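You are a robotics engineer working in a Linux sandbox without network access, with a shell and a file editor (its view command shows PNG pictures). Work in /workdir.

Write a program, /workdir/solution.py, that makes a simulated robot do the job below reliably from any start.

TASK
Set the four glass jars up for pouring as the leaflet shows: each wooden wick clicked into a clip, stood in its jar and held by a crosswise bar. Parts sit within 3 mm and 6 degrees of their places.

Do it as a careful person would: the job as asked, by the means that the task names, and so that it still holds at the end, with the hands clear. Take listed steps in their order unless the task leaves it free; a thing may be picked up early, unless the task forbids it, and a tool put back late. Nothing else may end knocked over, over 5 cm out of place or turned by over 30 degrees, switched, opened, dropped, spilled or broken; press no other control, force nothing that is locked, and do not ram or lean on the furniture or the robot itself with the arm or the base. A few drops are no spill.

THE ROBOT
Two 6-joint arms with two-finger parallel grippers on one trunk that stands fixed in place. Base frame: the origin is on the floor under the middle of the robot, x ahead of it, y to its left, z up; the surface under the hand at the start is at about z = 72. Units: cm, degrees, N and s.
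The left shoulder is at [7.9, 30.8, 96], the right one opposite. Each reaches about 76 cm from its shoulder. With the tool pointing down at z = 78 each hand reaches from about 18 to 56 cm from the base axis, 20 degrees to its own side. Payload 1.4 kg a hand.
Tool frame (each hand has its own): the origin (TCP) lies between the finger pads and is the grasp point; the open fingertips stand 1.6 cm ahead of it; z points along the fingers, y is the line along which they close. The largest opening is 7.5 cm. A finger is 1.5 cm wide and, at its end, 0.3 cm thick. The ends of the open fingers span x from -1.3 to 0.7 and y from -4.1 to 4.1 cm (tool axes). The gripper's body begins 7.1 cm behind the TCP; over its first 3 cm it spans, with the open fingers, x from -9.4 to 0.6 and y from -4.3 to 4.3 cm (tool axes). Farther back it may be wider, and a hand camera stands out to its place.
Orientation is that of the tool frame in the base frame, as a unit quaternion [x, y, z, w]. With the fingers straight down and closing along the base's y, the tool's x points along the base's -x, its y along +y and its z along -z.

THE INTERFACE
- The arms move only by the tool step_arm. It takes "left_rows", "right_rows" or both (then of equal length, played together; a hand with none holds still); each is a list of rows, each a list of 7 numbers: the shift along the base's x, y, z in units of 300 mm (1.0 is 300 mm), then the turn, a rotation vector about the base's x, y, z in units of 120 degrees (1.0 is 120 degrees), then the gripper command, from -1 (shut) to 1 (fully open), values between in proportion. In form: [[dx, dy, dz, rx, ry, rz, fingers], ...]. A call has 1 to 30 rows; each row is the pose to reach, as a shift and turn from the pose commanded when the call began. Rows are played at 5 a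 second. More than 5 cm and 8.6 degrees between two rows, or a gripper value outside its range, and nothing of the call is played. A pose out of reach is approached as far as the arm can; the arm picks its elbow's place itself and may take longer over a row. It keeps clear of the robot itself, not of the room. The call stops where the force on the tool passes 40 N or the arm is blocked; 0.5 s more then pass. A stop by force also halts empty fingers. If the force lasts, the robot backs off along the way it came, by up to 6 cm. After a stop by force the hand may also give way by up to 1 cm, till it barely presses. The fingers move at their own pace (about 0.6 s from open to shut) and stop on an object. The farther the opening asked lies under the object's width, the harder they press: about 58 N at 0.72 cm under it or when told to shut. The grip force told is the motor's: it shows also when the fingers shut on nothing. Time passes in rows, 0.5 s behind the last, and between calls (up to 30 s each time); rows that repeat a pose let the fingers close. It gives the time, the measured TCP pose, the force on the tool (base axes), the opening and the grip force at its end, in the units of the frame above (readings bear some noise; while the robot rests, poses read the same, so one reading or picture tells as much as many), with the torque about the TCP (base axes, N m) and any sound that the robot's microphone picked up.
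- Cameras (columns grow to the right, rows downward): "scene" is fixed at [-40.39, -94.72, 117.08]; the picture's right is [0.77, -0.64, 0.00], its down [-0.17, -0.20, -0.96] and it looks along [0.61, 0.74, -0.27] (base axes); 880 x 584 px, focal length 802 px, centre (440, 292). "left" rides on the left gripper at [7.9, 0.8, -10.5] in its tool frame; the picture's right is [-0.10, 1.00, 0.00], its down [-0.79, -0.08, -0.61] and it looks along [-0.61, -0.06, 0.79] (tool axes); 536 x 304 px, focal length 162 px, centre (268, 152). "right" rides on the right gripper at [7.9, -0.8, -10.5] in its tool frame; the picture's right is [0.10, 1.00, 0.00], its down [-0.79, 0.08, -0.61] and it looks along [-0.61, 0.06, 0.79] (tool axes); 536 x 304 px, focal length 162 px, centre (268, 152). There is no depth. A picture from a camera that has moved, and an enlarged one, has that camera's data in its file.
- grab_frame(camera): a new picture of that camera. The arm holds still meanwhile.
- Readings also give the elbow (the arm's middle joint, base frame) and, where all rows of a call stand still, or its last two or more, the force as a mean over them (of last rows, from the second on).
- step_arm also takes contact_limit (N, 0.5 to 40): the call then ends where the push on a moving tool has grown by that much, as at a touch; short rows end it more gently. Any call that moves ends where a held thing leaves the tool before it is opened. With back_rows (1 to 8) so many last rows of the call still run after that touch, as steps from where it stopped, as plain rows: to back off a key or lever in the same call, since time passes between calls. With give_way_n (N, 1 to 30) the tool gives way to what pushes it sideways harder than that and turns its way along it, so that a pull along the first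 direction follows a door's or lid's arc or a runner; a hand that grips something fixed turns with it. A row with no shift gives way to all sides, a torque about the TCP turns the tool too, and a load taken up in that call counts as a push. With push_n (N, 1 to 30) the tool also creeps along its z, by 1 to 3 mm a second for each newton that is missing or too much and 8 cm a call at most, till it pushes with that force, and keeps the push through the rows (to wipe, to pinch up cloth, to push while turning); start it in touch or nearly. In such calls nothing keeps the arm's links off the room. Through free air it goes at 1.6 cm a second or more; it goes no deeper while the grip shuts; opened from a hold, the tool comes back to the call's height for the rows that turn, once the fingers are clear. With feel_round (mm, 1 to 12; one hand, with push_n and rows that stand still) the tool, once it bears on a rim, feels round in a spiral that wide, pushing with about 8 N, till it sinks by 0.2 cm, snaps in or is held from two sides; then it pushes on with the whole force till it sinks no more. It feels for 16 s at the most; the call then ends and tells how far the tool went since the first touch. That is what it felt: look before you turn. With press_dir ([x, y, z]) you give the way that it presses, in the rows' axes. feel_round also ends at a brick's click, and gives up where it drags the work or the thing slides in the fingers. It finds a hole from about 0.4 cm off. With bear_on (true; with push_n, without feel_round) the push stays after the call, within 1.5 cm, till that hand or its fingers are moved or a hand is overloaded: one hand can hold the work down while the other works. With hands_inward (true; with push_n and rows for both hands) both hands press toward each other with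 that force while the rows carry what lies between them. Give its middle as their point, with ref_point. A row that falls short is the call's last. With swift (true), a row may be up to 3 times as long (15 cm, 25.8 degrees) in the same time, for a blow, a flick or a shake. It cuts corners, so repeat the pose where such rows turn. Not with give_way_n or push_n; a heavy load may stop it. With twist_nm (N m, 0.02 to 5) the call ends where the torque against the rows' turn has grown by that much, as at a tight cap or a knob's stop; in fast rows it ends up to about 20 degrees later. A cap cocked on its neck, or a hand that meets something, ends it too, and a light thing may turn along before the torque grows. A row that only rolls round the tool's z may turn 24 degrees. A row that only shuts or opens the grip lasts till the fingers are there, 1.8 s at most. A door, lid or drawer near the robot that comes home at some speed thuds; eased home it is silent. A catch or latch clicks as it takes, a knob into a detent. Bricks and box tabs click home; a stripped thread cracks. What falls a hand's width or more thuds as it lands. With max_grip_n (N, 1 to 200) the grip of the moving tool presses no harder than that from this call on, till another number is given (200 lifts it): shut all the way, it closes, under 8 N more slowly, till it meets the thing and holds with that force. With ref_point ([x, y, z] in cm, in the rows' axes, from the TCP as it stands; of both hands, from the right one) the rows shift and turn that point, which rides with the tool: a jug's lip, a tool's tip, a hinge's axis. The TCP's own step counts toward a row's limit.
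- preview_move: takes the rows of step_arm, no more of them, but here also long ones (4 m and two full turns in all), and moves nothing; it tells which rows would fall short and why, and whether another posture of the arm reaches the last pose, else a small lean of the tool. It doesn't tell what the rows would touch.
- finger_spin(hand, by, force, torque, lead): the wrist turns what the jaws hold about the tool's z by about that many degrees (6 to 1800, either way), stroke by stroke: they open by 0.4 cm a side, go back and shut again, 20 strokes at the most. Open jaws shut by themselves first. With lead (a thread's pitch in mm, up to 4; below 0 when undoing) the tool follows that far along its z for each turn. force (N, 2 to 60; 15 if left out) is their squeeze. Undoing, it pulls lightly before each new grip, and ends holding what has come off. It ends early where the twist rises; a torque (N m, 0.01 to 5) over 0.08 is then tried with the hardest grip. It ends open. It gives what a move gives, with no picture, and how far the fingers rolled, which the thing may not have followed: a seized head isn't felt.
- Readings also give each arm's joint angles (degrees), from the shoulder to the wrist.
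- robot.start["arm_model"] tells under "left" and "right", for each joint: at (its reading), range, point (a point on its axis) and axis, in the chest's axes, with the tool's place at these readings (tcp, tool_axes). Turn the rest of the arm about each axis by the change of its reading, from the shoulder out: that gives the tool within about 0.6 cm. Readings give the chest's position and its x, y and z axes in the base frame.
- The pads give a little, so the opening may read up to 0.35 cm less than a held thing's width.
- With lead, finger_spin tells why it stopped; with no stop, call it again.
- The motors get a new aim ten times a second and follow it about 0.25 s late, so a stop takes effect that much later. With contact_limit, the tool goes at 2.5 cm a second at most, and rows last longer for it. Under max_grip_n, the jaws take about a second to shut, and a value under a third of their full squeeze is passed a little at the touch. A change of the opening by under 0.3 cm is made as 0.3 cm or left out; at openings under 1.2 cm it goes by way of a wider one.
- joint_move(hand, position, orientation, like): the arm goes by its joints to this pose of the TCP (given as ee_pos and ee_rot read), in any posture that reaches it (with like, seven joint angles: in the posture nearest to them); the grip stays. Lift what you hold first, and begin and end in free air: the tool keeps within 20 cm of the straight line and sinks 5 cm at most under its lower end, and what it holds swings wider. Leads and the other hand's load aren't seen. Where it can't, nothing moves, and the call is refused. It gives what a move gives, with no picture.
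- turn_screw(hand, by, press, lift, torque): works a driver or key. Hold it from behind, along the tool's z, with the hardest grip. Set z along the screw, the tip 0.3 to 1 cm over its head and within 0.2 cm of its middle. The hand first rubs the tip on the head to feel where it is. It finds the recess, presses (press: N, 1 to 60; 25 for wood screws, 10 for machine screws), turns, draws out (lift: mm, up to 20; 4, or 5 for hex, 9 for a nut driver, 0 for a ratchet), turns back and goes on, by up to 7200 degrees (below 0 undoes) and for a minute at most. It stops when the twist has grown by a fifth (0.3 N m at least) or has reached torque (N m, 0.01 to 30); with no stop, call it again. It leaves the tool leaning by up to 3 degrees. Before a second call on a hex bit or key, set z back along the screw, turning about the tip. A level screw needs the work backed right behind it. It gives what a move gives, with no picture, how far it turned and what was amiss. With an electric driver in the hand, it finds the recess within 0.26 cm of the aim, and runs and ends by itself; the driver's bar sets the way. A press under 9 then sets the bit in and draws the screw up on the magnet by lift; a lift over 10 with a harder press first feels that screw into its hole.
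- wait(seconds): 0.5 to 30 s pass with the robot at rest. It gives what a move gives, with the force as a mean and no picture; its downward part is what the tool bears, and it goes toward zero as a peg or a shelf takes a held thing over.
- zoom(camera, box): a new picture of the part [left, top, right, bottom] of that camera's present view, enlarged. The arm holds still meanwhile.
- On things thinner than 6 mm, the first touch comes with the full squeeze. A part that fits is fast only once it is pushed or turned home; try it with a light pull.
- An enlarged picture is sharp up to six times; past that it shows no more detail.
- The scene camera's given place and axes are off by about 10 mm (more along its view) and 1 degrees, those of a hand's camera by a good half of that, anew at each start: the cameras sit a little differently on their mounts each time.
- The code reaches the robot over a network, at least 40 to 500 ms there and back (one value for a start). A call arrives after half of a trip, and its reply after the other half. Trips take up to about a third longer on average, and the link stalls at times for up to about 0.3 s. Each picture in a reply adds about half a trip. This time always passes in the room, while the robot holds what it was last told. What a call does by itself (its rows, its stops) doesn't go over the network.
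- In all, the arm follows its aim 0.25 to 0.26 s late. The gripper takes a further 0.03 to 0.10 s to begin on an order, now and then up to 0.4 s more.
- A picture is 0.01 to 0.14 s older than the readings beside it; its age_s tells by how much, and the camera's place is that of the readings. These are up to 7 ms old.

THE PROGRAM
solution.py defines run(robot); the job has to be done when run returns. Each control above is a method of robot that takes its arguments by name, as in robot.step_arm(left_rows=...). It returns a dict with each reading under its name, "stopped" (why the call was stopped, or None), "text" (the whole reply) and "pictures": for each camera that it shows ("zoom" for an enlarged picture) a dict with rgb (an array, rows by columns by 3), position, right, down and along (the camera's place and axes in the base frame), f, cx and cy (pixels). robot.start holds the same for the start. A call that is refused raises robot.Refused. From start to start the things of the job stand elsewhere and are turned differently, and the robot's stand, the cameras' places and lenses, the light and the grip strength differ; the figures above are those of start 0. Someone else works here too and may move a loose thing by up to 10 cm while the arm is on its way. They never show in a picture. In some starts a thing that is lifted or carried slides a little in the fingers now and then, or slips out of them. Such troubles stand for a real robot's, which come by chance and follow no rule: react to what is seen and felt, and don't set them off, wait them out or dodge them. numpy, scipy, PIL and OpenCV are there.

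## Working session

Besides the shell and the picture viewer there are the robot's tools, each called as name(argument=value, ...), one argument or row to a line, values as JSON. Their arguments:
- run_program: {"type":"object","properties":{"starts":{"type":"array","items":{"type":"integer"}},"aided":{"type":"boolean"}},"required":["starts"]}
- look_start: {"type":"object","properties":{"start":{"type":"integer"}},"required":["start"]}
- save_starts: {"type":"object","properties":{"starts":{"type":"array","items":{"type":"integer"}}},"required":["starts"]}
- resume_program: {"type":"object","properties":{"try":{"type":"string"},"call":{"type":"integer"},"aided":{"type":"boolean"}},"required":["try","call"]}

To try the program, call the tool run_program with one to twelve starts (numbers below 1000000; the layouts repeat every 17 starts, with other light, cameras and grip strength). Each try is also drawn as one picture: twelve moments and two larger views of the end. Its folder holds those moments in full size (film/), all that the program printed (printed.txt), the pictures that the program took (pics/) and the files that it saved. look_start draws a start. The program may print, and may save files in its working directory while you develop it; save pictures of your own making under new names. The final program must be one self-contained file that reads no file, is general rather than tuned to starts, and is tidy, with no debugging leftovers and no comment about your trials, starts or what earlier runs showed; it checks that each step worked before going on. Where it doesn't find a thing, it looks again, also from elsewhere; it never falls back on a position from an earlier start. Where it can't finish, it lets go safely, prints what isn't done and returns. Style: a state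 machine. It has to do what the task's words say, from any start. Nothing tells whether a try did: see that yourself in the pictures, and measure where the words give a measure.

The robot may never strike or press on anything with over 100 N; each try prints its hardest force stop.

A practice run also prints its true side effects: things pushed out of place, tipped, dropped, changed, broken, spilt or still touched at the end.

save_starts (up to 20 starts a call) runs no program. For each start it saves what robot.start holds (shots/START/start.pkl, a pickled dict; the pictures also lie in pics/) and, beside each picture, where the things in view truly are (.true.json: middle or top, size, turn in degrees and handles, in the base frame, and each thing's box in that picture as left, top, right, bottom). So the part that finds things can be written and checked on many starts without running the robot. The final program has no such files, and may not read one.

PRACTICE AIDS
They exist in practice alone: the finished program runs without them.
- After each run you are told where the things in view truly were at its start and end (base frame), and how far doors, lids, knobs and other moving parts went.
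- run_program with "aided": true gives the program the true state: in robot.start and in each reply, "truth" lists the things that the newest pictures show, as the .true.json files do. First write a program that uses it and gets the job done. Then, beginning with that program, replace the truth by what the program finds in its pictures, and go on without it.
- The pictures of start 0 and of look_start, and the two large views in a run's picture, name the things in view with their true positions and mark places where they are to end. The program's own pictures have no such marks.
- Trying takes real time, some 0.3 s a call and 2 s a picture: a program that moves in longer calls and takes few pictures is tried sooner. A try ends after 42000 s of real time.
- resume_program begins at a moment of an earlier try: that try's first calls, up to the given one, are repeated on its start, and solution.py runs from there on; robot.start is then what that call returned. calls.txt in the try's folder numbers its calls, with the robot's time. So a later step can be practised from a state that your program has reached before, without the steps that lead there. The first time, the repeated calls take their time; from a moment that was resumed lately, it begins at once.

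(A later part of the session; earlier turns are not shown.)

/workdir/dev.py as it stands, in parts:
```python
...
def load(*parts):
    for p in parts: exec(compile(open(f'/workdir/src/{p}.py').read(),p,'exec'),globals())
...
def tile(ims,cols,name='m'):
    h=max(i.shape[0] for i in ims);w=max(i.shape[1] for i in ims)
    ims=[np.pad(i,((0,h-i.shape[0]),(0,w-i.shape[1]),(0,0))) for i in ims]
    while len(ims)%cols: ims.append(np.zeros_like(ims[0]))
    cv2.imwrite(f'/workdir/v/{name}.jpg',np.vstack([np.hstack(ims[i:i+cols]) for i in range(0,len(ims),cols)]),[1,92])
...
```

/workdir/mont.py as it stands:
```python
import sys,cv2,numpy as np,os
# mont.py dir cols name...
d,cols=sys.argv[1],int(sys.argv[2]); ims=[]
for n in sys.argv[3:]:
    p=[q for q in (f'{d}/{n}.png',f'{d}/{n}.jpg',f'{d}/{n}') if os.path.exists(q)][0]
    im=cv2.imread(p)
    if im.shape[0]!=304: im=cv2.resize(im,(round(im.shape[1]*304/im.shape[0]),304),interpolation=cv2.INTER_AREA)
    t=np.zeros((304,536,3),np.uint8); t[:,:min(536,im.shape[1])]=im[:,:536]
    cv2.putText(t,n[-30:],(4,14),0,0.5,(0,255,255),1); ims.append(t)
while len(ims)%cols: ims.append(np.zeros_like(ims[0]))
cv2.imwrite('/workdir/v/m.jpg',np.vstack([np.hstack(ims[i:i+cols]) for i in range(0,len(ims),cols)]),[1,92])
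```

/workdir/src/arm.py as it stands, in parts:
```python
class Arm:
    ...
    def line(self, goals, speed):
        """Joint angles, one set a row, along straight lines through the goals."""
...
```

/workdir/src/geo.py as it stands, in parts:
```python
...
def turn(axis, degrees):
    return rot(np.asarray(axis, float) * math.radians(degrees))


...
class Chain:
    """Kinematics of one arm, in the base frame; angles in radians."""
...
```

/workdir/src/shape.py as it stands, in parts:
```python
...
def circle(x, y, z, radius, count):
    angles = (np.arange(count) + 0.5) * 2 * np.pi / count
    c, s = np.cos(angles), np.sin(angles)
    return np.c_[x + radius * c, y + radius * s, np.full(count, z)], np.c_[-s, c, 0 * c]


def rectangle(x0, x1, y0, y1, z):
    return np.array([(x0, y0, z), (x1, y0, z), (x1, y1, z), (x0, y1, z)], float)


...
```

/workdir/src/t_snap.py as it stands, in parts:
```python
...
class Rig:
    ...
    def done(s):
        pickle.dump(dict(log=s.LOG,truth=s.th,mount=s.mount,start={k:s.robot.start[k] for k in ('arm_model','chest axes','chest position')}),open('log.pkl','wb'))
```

```bash
cd /workdir; for f in f_jig2.py f_parts.py f_rack.py f_fing3.py f_jar.py; do echo "#### $f"; cat $f; done
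```

```text
#### f_jig2.py
from dev import *
class Jig(Shape):
    def __init__(s,p):
        super().__init__(1.0); pitch,r,depth,r2,zb,zc=p; s.p=p
        s.loop(rectangle(-17.2,17.2,-5,5,2.8)); s.loop(rectangle(-17.2,17.2,-5,5,zb)); s.block(cuboid(-17.2,17.2,-5,5,zb,min(zc,2.8)))
        for k in (-1.5,-.5,.5,1.5): s.add(*circle(k*pitch,0,zc,r,40))
        s.n=len(s.points)
        for k in (-1.5,-.5,.5,1.5): s.add(*circle(k*pitch,0,2.8-depth,r2,30))
    def outline(s,eye):
        seen=s.clear(s.points,eye); P=s.points[s.n:]; up=P+(eye-P)*((2.8-P[:,2:])/(eye[2]-P[:,2:]))
        up[:,0]-=np.repeat([-1.5,-.5,.5,1.5],30)*s.p[0]
        seen[s.n:]=np.hypot(up[:,0],up[:,1])<s.p[1]-.1
        return s.points[seen],s.tangents[seen]
d=pickle.load(open('runs/008_start7/log.pkl','rb'));L=d['log']
T=pose(turn(Z,-90),(49.4,11.1,72))
p=[8.2,2.87,1.5,2.75,0.4,2.8]; sh=Jig(p); it=[];names=[]
last=T
for n in ['jig%d'%i for i in range(16)]+['jigz']:
    v=View(L[n]['pic'],L[n]['tool']@d['mount']['left'])
    c=L[n]['tool']
    starts=[c@pose(turn(X,a)@turn(Y,b)@turn(Z,g))@inverse(c)@T for a in (-3,0,3) for b in (-3,0,3) for g in (-3,0,3)]+[last]
    best=max((track([v],sh,T,(2,2,2,4,4,4),(8,4,2),start=s) for s in starts),key=lambda f:f.score)
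    it.append([[v],best.place]);names.append(n); last=best.place
it.append([[View(pic('runs/003_start7/pics/008_zoom'))],moved(T,np.r_[1.02,.88,-.08,np.radians([.65,-.37,.33])])])
p=shapefit(Jig,p,it,reach=3,rounds=3); sh=Jig(p)
for n,(v,pl) in zip(names,it):
    c=L[n]['tool']; true=T@inverse(pl)@c
    print(n,np.degrees(L[n]['q']).round(0),'base',deg(gap(c,true)),'tool',deg(gap(np.eye(4),inverse(c)@true)))
tile([draw(it[i][0][0],sh,it[i][1],k=1.5) for i in (0,3,5,16)],2)
#### f_parts.py
from dev import *
d=pickle.load(open('runs/009_start1/log.pkl','rb'));L=d['log']
def V(n): return View(L[n]['pic'],L[n]['tool']@d['mount'][L[n]['side']])
def prism(s,prof,x0,x1,steps):
    a=np.array([(x0,y,z) for y,z in prof]);b=np.array([(x1,y,z) for y,z in prof]); s.block(np.vstack([a,b])); return a,b
class Clip(Shape):
    def __init__(s,p):
        super().__init__(.15); t,h,yi,yo,zk,Yi,Zi,Yo,Zo,zk2=p
        for z in (t,): s.loop(rectangle(-1.1,1.1,-.9,.9,z))
        s.loop(rectangle(-1.1,1.1,-.9,.9,0)); s.block(cuboid(-1.1,1.1,-.9,.9,0,t))
        E=lambda a,b,n: s.add(np.array(a)+np.outer((np.arange(n)+.5)/n,np.array(b)-a),unit(np.array(b)-a))
        for k in (-1,1):
            pr=[(k*yi,t),(k*yi,zk),(k*Yi,Zi),(k*Yo,Zo),(k*yo,zk2),(k*yo,t)]
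            prism(s,[pr[0],pr[1],pr[4],pr[5]],-h,h,0); prism(s,pr[1:5],-h,h,0)
            for y,z in pr: E((-h,y,z),(h,y,z),10)
            for x in (-h,h):
                for i,n in zip(range(6),(4,4,1,4,4,1)): E((x,*pr[i]),(x,*pr[(i+1)%6]),n)
class Bar(Shape):
    def __init__(s,p):
        super().__init__(.3); zs,xf,sx,sy,xf2,zf,fx,fy=p
        E=lambda a,b,n: s.add(np.array(a)+np.outer((np.arange(n)+.5)/n,np.array(b)-a),unit(np.array(b)-a))
        s.loop(rectangle(-3.8,3.8,-1.1,1.1,1.6)); s.block(cuboid(-3.8,3.8,-1.1,1.1,zs,1.6))
        for R,n in ((rectangle(-sx,sx,-sy,sy,1.6),(8,2,8,2)),(rectangle(-fx,fx,-fy,fy,zs),(8,4,8,4))):
            for i in range(4): E(R[i],R[(i+1)%4],n[i])
        for y in (-1.1,1.1):
            E((-xf,y,zs),(xf,y,zs),18)
            for k in (-1,1):
                E((k*3.8,y,0),(k*3.8,y,1.6),5);E((k*3.8,y,0),(k*xf2,y,0),3);E((k*xf2,y,0),(k*xf,y,zf),3);E((k*xf,y,zf),(k*xf,y,zs),2)
        for k in (-1,1):
            pr=[(3.8,0),(xf2,0),(xf,zf),(xf,zs),(3.8,zs)]
            s.block(np.array([(k*x,y,z) for x,z in pr for y in (-1.1,1.1)]))
            for x,z in pr[:4]: E((k*x,-1.1,z),(k*x,1.1,z),7)
def multi(v,sh,T,r=2,st=.5,re=(12,6,3)):
    c=[]
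    for a in np.arange(-r,r+.01,st):
        for b in np.arange(-r,r+.01,st):
            c.append(track([v],sh,T,(2,2,1,3,3,3),re[:1],start=shift(a,b,0)@T))
    c.sort(key=lambda f:-f.score)
    return max((track([v],sh,T,(2,2,1,3,3,3),re,start=f.place) for f in c[:8]),key=lambda f:f.score)
if __name__=='__main__':
    p=[.1,.75,.06,.18,.75,.3,1.3,.42,1.24,.72]; sh=Clip(p); it=[]
    T=pose(turn(Z,-8),(48.6,-22.3,72.8))
    for i in range(4):
        v=V('clip%d'%i); f=multi(v,sh,T,1.5,.25); print(f.score,deg(gap(T,f.place))); it.append([[v],f.place])
    p=shapefit(Clip,p,it,reach=5); p=shapefit(Clip,p,it,reach=3)
    ims=[draw(v[0],Clip(p),pl,k=3)[100:750,350:1100] for v,pl in it[:3]]
    p=[.8,2.85,.8,.13,3.2,.45,1.1,.45]; sh=Bar(p); it=[]
    T=pose(turn(Z,0),(44.7,-27.2,72.8)); S=pose(turn(Z,177)@turn(X,-90),(42.3,-37.4,73.1))@shift(0,0,-.8)
    for n,t in (('side0',S),('side3',S),('side1',S),('bar0',T),('bar1',T),('bar2',T)):
        v=V(n); f=multi(v,sh,t,2,.5); print(f.score,deg(gap(t,f.place))); it.append([[v],f.place])
    p=shapefit(Bar,p,it,reach=5); p=shapefit(Bar,p,it,reach=3)
    ims+=[cv2.resize(draw(it[i][0][0],Bar(p),it[i][1],k=2)[:608,100:850],(750,608)) for i in (0,1,5)]
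    tile([cv2.resize(i,None,fx=.75,fy=.75,interpolation=cv2.INTER_AREA) for i in ims],3)
#### f_rack.py
from f_parts import *
class Kit(Shape):
    def __init__(s,p):
        super().__init__(.6); x0,x1,hy,zt,mx0,mx1,my,mz=p
        E=lambda a,b,n: s.add(np.array(a)+np.outer((np.arange(n)+.5)/n,np.array(b)-a),unit(np.array(b)-a))
        def loop(R,n):
            for i in range(4): E(R[i],R[(i+1)%4],n[i%2])
        loop(rectangle(x0,x1,-hy,hy,zt),(6,30)); loop(rectangle(x0,x1,-hy,hy,.8),(6,30)); s.block(cuboid(x0,x1,-hy,hy,.8,zt))
        for y in (-hy,-5.4,0,5.4,hy):
            E((x0,y,.8),(x0,y,zt),5)
            if abs(y)<6: E((x0,y,zt),(x1,y,zt),5)
        loop(rectangle(mx0,mx1,-my,my,mz),(25,25)); loop(rectangle(mx0,mx1,-my,my,.1),(25,25)); s.block(cuboid(mx0,mx1,-my,my,0.1,mz))
if __name__=='__main__':
    p=[-1.5,1.5,10.8,3.8,-19,1.6,11.2,.7]; sh=Kit(p); it=[]
    T=pose(None,(59,-24.5,72))
    names=['barw0','barw1','barw2','clipw0','clipw1','rackw0','rackw1','rackw2','rackw3']
    for n in names:
        v=V(n); c=L[n]['tool']; t=c@pose(turn(Z,-3.7))@inverse(c)@T
        vs=[v]+([V(n.replace('w',''))] if 'rack' in n else [])
        f=multi(v,sh,t,1.5,.75,(10,6,3)); print(f.score,deg(gap(T,f.place))); it.append([vs,f.place])
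    p=shapefit(Kit,p,it,reach=7,sp=1); p=shapefit(Kit,p,it,reach=4); p=shapefit(Kit,p,it,reach=2.5)
    for (v,pl),n in zip(it,names):
        c=L[n]['tool']; true=T@inverse(pl)@c; print(n,deg(gap(c,true)))
    tile([draw(it[i][0][-1],Kit(p),it[i][1],k=1.5) for i in (0,2,6,8)],2)
#### f_fing3.py
from dev import *
class Fingers(Shape):
    def __init__(s,w,dx=-.3,dz=-.34):
        super().__init__(.15)
        for k in (-1,1):
            outer=[(.95,.22,1.8),(.95,.29,1.5),(.95,.70,-.85),(.95,2.44,-5)]
            inner=[(-.27,0,1.8),(-1.03,0,1),(-1.43,0,.5),(-2.12,0,-.5),(-3.7,0,-3)]
            tip=[(.95,.03,1.93),(.95,.15,1.93)]
            for line,st in ((outer,.15),(inner,.15),(tip,.02)):
                P=np.array([(x+dx,k*(y+w/2),z+dz) for x,y,z in line])
                for a,b in zip(P,P[1:]): s.edge(a,b,st)
    def outline(s,eye): return s.points,s.tangents
if __name__=='__main__':
    sh=Fingers(7.5); ims=[]; out={'left':[],'right':[]}; told={'left':[],'right':[]}
    for st in range(34):
        S=pickle.load(open(f'shots/{st}/start.pkl','rb'))
        for side in out:
            a=Arm(type('R',(),{'start':S}),side); v=View(S['pictures'][side]); v.eye=inverse(a.tool)@v.told
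            told[side].append(v.eye[:3,3])
            piv=pose(None,v.eye[:3,3]); s2=Shape(1); s2.add(sh.points-v.eye[:3,3],sh.tangents)
            c=[track([v],s2,piv,(.7,.7,.7,.7,.7,.7),(6,),start=shift(x,y,0)@piv) for x in (-1,-.5,0,.5,1) for y in (-1.5,-1,-.5,0,.5,1,1.5)]
            c.sort(key=lambda f:-f.score)
            f=max((track([v],s2,piv,(.7,.7,.7,1,1,1),(4,2,2),start=f.place) for f in c[:4]),key=lambda f:f.score)
            true=piv@inverse(f.place)@v.eye
            out[side].append(np.r_[deg(gap(v.eye,true)),f.score])
            if st<3: ims.append(draw(v,s2,f.place,k=3)[330:700,450:1150])
    for s in out: o=np.array(out[s]); print(s,'mean',o.mean(0),'sd',o.std(0),'min score',o[:,6].min(),'told',np.mean(told[s],0),np.std(told[s],0)); print(o[:8])
    tile([cv2.resize(i,None,fx=.7,fy=.7) for i in ims],3)
#### f_jar.py
from f_rack import *
class Jar(Shape):
    def __init__(s,p):
        super().__init__(.3,.12,(0,0,6.8)); ri,zf,rf,zb,rb=p
        s.add(*circle(0,0,6.8,2.8,50)); s.add(*circle(0,0,6.8,ri,50)); s.add(*circle(0,0,zf,rf,40)); s.add(*circle(0,0,zb,rb,40))
    def outline(s,eye): return s.points,s.tangents
class Sides(Shape):
    def outline(s,eye):
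        a=math.atan2(eye[1],eye[0]); b=math.acos(min(1,2.8/np.hypot(*eye[:2])))
        P=[segment((2.8*math.cos(t),2.8*math.sin(t),.3),(2.8*math.cos(t),2.8*math.sin(t),6.6),.4) for t in (a-b,a+b)]
        return np.vstack([p[0] for p in P]),np.vstack([p[1] for p in P])
p=[2.55,.9,2.55,.1,2.75]; it=[]
T=pose(None,(46.9,43.6,72.4))
for i in range(3):
    v=V('jar%d'%i); f=locate([v],Jar(p),T,(1,1,1,3,3,3),2.5,count=8); print(f.score,deg(gap(T,f.place))); it.append([[v],f.place])
p=shapefit(Jar,p,it,reach=6,spread=(1,1,1,3,3,3)); p=shapefit(Jar,p,it,reach=3,spread=(1,1,1,3,3,3))
for v,pl in it: print(deg(gap(T,pl)))
tile([draw(v[0],Sides(1),pl,draw(v[0],Jar(p),pl,k=2),col=(255,255,0))[:,250:850] for v,pl in it],3)
# jig height against kit
import importlib
src=open('f_jig2.py').read().split('d=pickle')[0]; exec(src)
J=Jig([8.2,2.84,1.7,2.78,.3,2.7]); K=Kit([-1.48,1.77,10.82,3.25,-19.4,1.65,11.14,.7])
for run,names,TJ,TK in (('009_start1',['barw0','barw1','clipw0','rackw0','rackw3'],pose(turn(Z,-88),(48.8,9.6,72)),pose(None,(58.85,-24.5,72))),('008_start7',['surveyR','surveyR2','bar_w','clip_w','wick_w'],pose(turn(Z,-90),(49.4,11.1,72)),pose(None,(53.85,-19.5,72)))):
    d=pickle.load(open(f'runs/{run}/log.pkl','rb'));L=d['log']
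    for n in names:
        v=View(L[n]['pic']); K.cell=.25;K.middle=np.array([0,0,.8])
        f=locate([v],K,TK,(2,2,1,4,4,4),3,(-5,-2.5,0,2.5,5),8); v.eye=TK@inverse(f.place)@v.eye
        g=track([v],J,TJ,(.5,.5,.5,.2,.2,.5),(5,3,2)); print(n,round(f.score,2),deg(gap(TK,f.place)),'jig',round(g.score,2),g.count,deg(gap(TJ,g.place)))
```

View /workdir/start0/pics/000_scene.png

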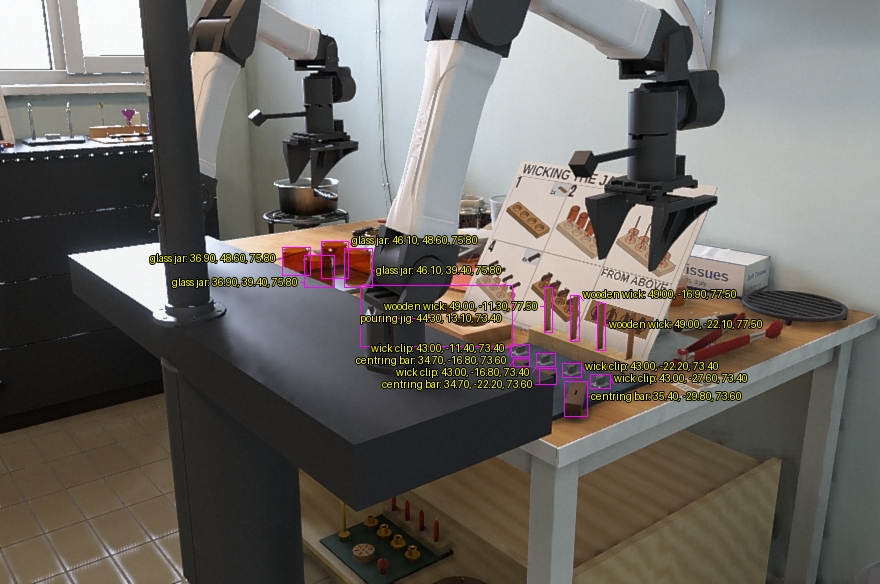

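```bash
cd /workdir; ls runs runs/008_start7 runs/009_start1; ls shots/0 shots/0/pics; cat shots/0/pics/*scene*.true.json | head -c 3000; ls v
```

```text
runs:
002_start1
003_start7
004_start7
005_start11
005_start7
006_start7
007_start7
008_start7
009_start1

runs/008_start7:
bar.png
bar_w.png
calls.txt
clip.png
clip_w.png
film
film.png
fing0.png
fing2.png
fing4.png
fing7.png
fingz0.png
fingz2.png
fingz4.png
fingz7.png
jar.png
jar_w.png
jig0.png
jig1.png
jig10.png
jig11.png
jig12.png
jig13.png
jig14.png
jig15.png
jig2.png
jig3.png
jig4.png
jig5.png
jig6.png
jig7.png
jig8.png
jig9.png
jigz.png
log.pkl
pics
printed.txt
solution.py
surveyL.png
surveyL2.png
surveyR.png
surveyR2.png
wick.png
wick1.png
wick1_w.png
wick1s.png
wick2.png
wick2s.png
wick3.png
wick4.png
wick4s.png
wick4z.png
wick_w.png

runs/009_start1:
Lf0.png
Lf1.png
Lf3.png
Lf5.png
Lf7.png
Lg0.png
Lg1.png
Lg3.png
Lg5.png
Lg7.png
Lta0.png
Lta1.png
Lta3.png
Lta5.png
Lta7.png
Ltb0.png
Ltb1.png
Ltb3.png
Ltb5.png
Ltb7.png
bar0.png
bar1.png
bar2.png
barw0.png
barw1.png
barw2.png
calls.txt
clip0.png
clip1.png
clip2.png
clip3.png
clipw0.png
clipw1.png
clipw2.png
clipw3.png
film
film.png
jar0.png
jar1.png
jar2.png
jarw0.png
jarw1.png
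jarw2.png
log.pkl
pics
printed.txt
rack0.png
rack1.png
rack2.png
rack3.png
rackw0.png
rackw1.png
rackw2.png
rackw3.png
side0.png
side1.png
side2.png
side3.png
sidef.png
sidew.png
slot0.png
slot1.png
slot2.png
slot3.png
solution.py
shots/0:
pics
start.pkl

shots/0/pics:
000_left.json
000_left.png
000_left.true.json
000_right.json
000_right.png
000_right.true.json
000_scene.json
000_scene.png
000_scene.true.json
{"time_s": 0.0, "things": [{"name": "pouring jig", "centre": [44.3, 13.1, 73.4], "size": [34.4, 10.0, 2.8], "yaw": -95.0, "tilt": 0, "foot_top_z": [72.0, 74.8], "box": [360, 285, 512, 346]}, {"name": "glass jar", "centre": [36.9, 48.6, 75.8], "size": [5.6, 5.6, 6.8], "yaw": -90.0, "tilt": 0, "foot_top_z": [72.4, 79.2], "box": [282, 247, 310, 275]}, {"name": "wick clip", "centre": [43.0, -11.4, 73.4], "size": [2.2, 1.8, 1.3], "yaw": 0.0, "tilt": 0, "foot_top_z": [72.8, 74.1], "box": [511, 344, 529, 356]}, {"name": "centring bar", "centre": [27.7, -6.7, 72.8], "size": [7.6, 2.2, 1.6], "yaw": 89.0, "tilt": 0, "foot_top_z": [72.0, 73.6]}, {"name": "glass jar", "centre": [36.9, 39.4, 75.8], "size": [5.6, 5.6, 6.8], "yaw": -90.0, "tilt": 0, "foot_top_z": [72.4, 79.2], "box": [304, 255, 334, 287]}, {"name": "wick clip", "centre": [43.0, -16.8, 73.4], "size": [2.2, 1.8, 1.3], "yaw": 0.0, "tilt": 0, "foot_top_z": [72.8, 74.1], "box": [536, 353, 555, 366]}, {"name": "centring bar", "centre": [34.7, -16.8, 73.6], "size": [7.6, 2.2, 1.6], "yaw": 0.0, "tilt": 0, "foot_top_z": [72.8, 74.4], "box": [513, 358, 529, 366]}, {"name": "glass jar", "centre": [46.1, 39.4, 75.8], "size": [5.6, 5.6, 6.8], "yaw": -90.0, "tilt": 0, "foot_top_z": [72.4, 79.2], "box": [344, 248, 372, 287]}, {"name": "wick clip", "centre": [43.0, -22.2, 73.4], "size": [2.2, 1.8, 1.3], "yaw": 0.0, "tilt": 0, "foot_top_z":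 [72.8, 74.1], "box": [562, 363, 581, 377]}, {"name": "centring bar", "centre": [34.7, -22.2, 73.6], "size": [7.6, 2.2, 1.6], "yaw": 0.0, "tilt": 0, "foot_top_z": [72.8, 74.4], "box": [539, 368, 556, 384]}, {"name": "glass jar", "centre": [46.1, 48.6, 75.8], "size": [5.6, 5.6, 6.8], "yaw": -90.0, "tilt": 0, "foot_top_z": [72.4, 79.2], "box": [321, 241, 348, 278]}, {"name": "wick clip", "centre": [43.0, -27.6, 73.4], "size": [2.2, 1.8, 1.3], "yaw": 0.0, "tilt": 0, "foot_top_z": [72.8, 74.1], "box": [590, 374, 610, 388]}, {"name": "centring bar", "centre": [35.4, -29.8, 73.6], "size": [7.6, 2.2, 1.6], "yaw": 36.0, "tilt": 0, "foot_top_z": [72.8, 74.4], "box": [564, 381, 587, 416]}, {"name": "wooden wick", "centre": [49.0, -11.3, 77.5], "size": [1.3, 0.1, 9.5], "yaw": 0.0, "tilt": 1, "foot_top_z": [72.8, 82.3], "box": [544, 287, 552, 332]}, {"name": "wooden wick", "centre": [49.0, -16.9, 77.5], "size": [1.3, 0.1, 9.5], "yaw": 0.0, "tilt": 1, "foot_top_z": [72.8, 82.3], "box": [570, 295, 579, 341]}, {"name": "wooden wick", "centre": [49.0, -22.1, 77.5], "size": [1.3, 0.1, 9.5], "yaw": 0.0, "tilt": 1, "foot_top_z": [72.8, 82.3], "box": [597, 303, 605, 350]}]}a.jpg
b.jpg
m.jpg
sheet0.jpg
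sheet1.jpg
sheet2.jpg
```

```bash
cd /workdir; python3 mont.py runs/008_start7 3 surveyL surveyL2 surveyR surveyR2 jar_w jar wick_w wick wick1 clip_w clip bar; cp v/m.jpg v/a.jpg; python3 mont.py runs/009_start1 3 rackw0 rack0 rackw2 rack2 slot0 slot2 clipw1 clip1 bar1 jarw1 jar1 side0
```

```text
(no output)
```

View /workdir/v/a.jpg

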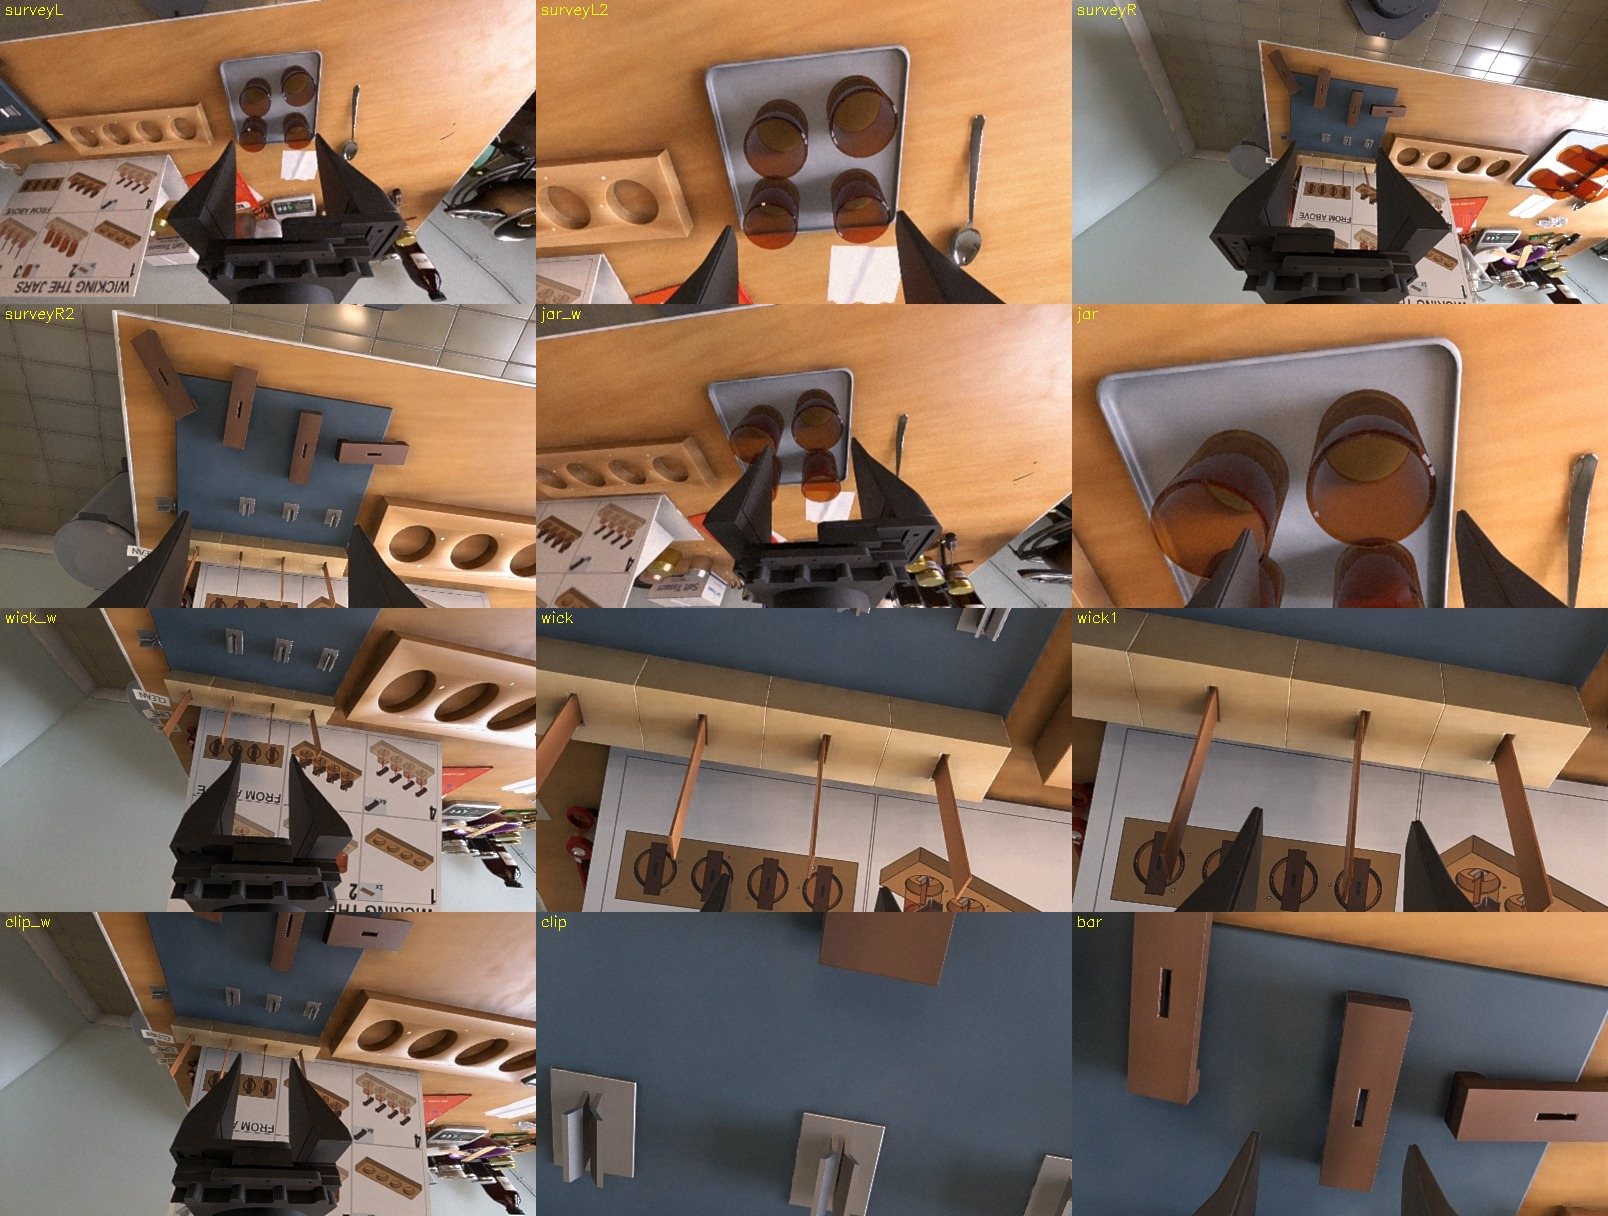

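View /workdir/v/m.jpg

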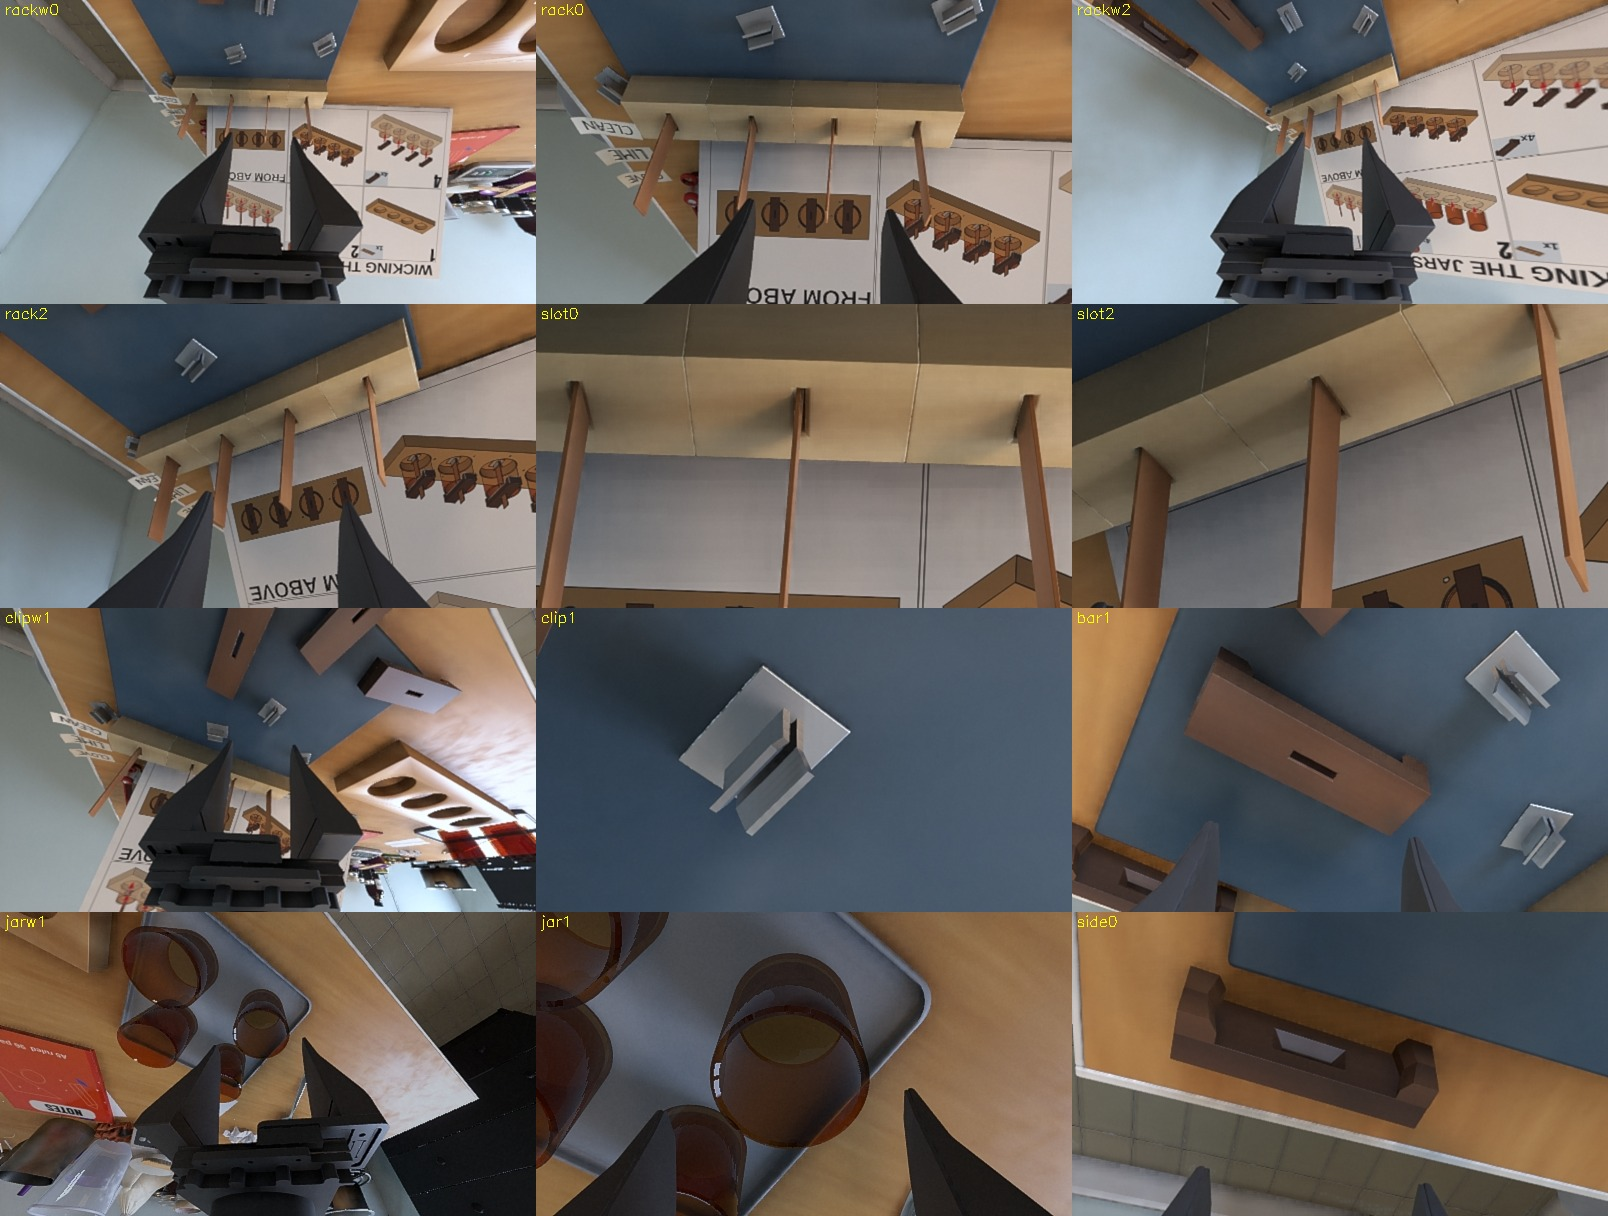

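```bash
cd /workdir; cat > lay.py <<'E'
from dev import *
def layout(st):
    T={}
    for f in glob.glob(f'/workdir/shots/{st}/pics/*.true.json'):
        for t in json.load(open(f))['things']: T[(t['name'],tuple(t['centre']))]=t
    g=lambda n:[t for (k,_),t in T.items() if n in k]
    w=g('wooden wick'); kit=np.array([w[0]['centre'][0],max(t['centre'][1] for t in w)-8.1])
    return dict(jig=g('jig')[0],jars=g('jar'),clips=g('clip'),bars=g('bar'),wicks=w,kit=kit)
if __name__=='__main__':
    ims=[]
    for st in range(17):
        l=layout(st); im=np.full((230,530,3),255,np.uint8); k=4.6
        P=lambda p:(int((68-p[1])*k),int((68-p[0])*k))
        def box(c,s,yaw,col):
            R=turn(Z,yaw)[:2,:2]; pts=np.array([P(np.array(c[:2])+R@(np.array(s[:2])*d/2)) for d in ((1,1),(1,-1),(-1,-1),(-1,1))]); cv2.polylines(im,[pts],True,col,1,cv2.LINE_AA)
        j=l['jig']; box(j['centre'],j['size'],j['yaw'],(0,100,200))
        for q in (-1.5,-.5,.5,1.5): cv2.circle(im,P(np.array(j['centre'])+turn(Z,j['yaw'])@X*8.2*q),13,(0,100,200))
        box(l['kit']+(-9,0),(21,22.3),0,(200,100,0))
        for t in l['jars']: cv2.circle(im,P(t['centre']),13,(0,0,200))
        for n,c in (('clips',(0,0,0)),('bars',(0,0,120)),('wicks',(0,150,0))):
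            for t in l[n]: box(t['centre'],t['size'],t['yaw'],c if t['tilt']<3 else (255,0,255))
        for y in (30,-30): cv2.circle(im,P((6,y)),int(49*k),(180,180,180)); cv2.circle(im,P((6,y)),int(60*k),(220,220,220))
        cv2.line(im,P((l['kit'][0]-23,70)),P((l['kit'][0]-23,-45)),(150,150,150))
        cv2.putText(im,str(st),(5,15),0,.6,(0,0,0)); cv2.rectangle(im,(0,0),(529,229),(0,0,0)); ims.append(im)
    tile(ims,3)
    S=pickle.load(open('shots/0/start.pkl','rb')); c=Chain(S,'right'); print(np.degrees(c.limits)); print(c.points); 
    for st in range(0,17,2):
        S=pickle.load(open(f'shots/{st}/start.pkl','rb')); print(S['left_ee_pos'],S['right_ee_pos'],S['chest position'])
E
python3 lay.py
```

```text
[[-148.  173.]
 [ -88.  118.]
 [   2.  175.]
 [ -88.   88.]
 [   2.  178.]
 [-118.  118.]]
[[  5.97 -30.    91.91]
 [  7.95 -30.28  96.  ]
 [ 16.62 -31.52 120.9 ]
 [ 41.45 -35.09 118.29]
 [ 45.39 -35.66 110.9 ]
 [ 41.49 -35.07 107.36]]
[37.35, 44.79, 94.41] [37.19, -35.03, 94.25] [-0.02, 0.0, 96.0]
[38.48, 42.42, 94.43] [29.84, -25.75, 98.93] [0.01, 0.0, 96.0]
[38.7, 42.4, 93.62] [29.63, -25.98, 99.74] [0.0, -0.0, 95.99]
[30.33, 14.03, 101.32] [32.28, -52.43, 94.5] [0.01, 0.0, 96.01]
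[37.19, 45.76, 94.5] [34.23, -24.63, 100.41] [-0.01, -0.01, 95.99]
[39.16, 41.83, 94.36] [27.69, -31.7, 97.55] [0.01, -0.0, 96.0]
[28.41, 17.75, 102.01] [25.52, -9.51, 101.24] [-0.0, 0.01, 96.0]
[27.27, 2.09, 94.57] [30.41, -25.04, 99.62] [-0.0, -0.0, 96.0]
[27.08, 45.64, 96.35] [25.61, -46.89, 101.0] [0.01, -0.0, 95.99]
```

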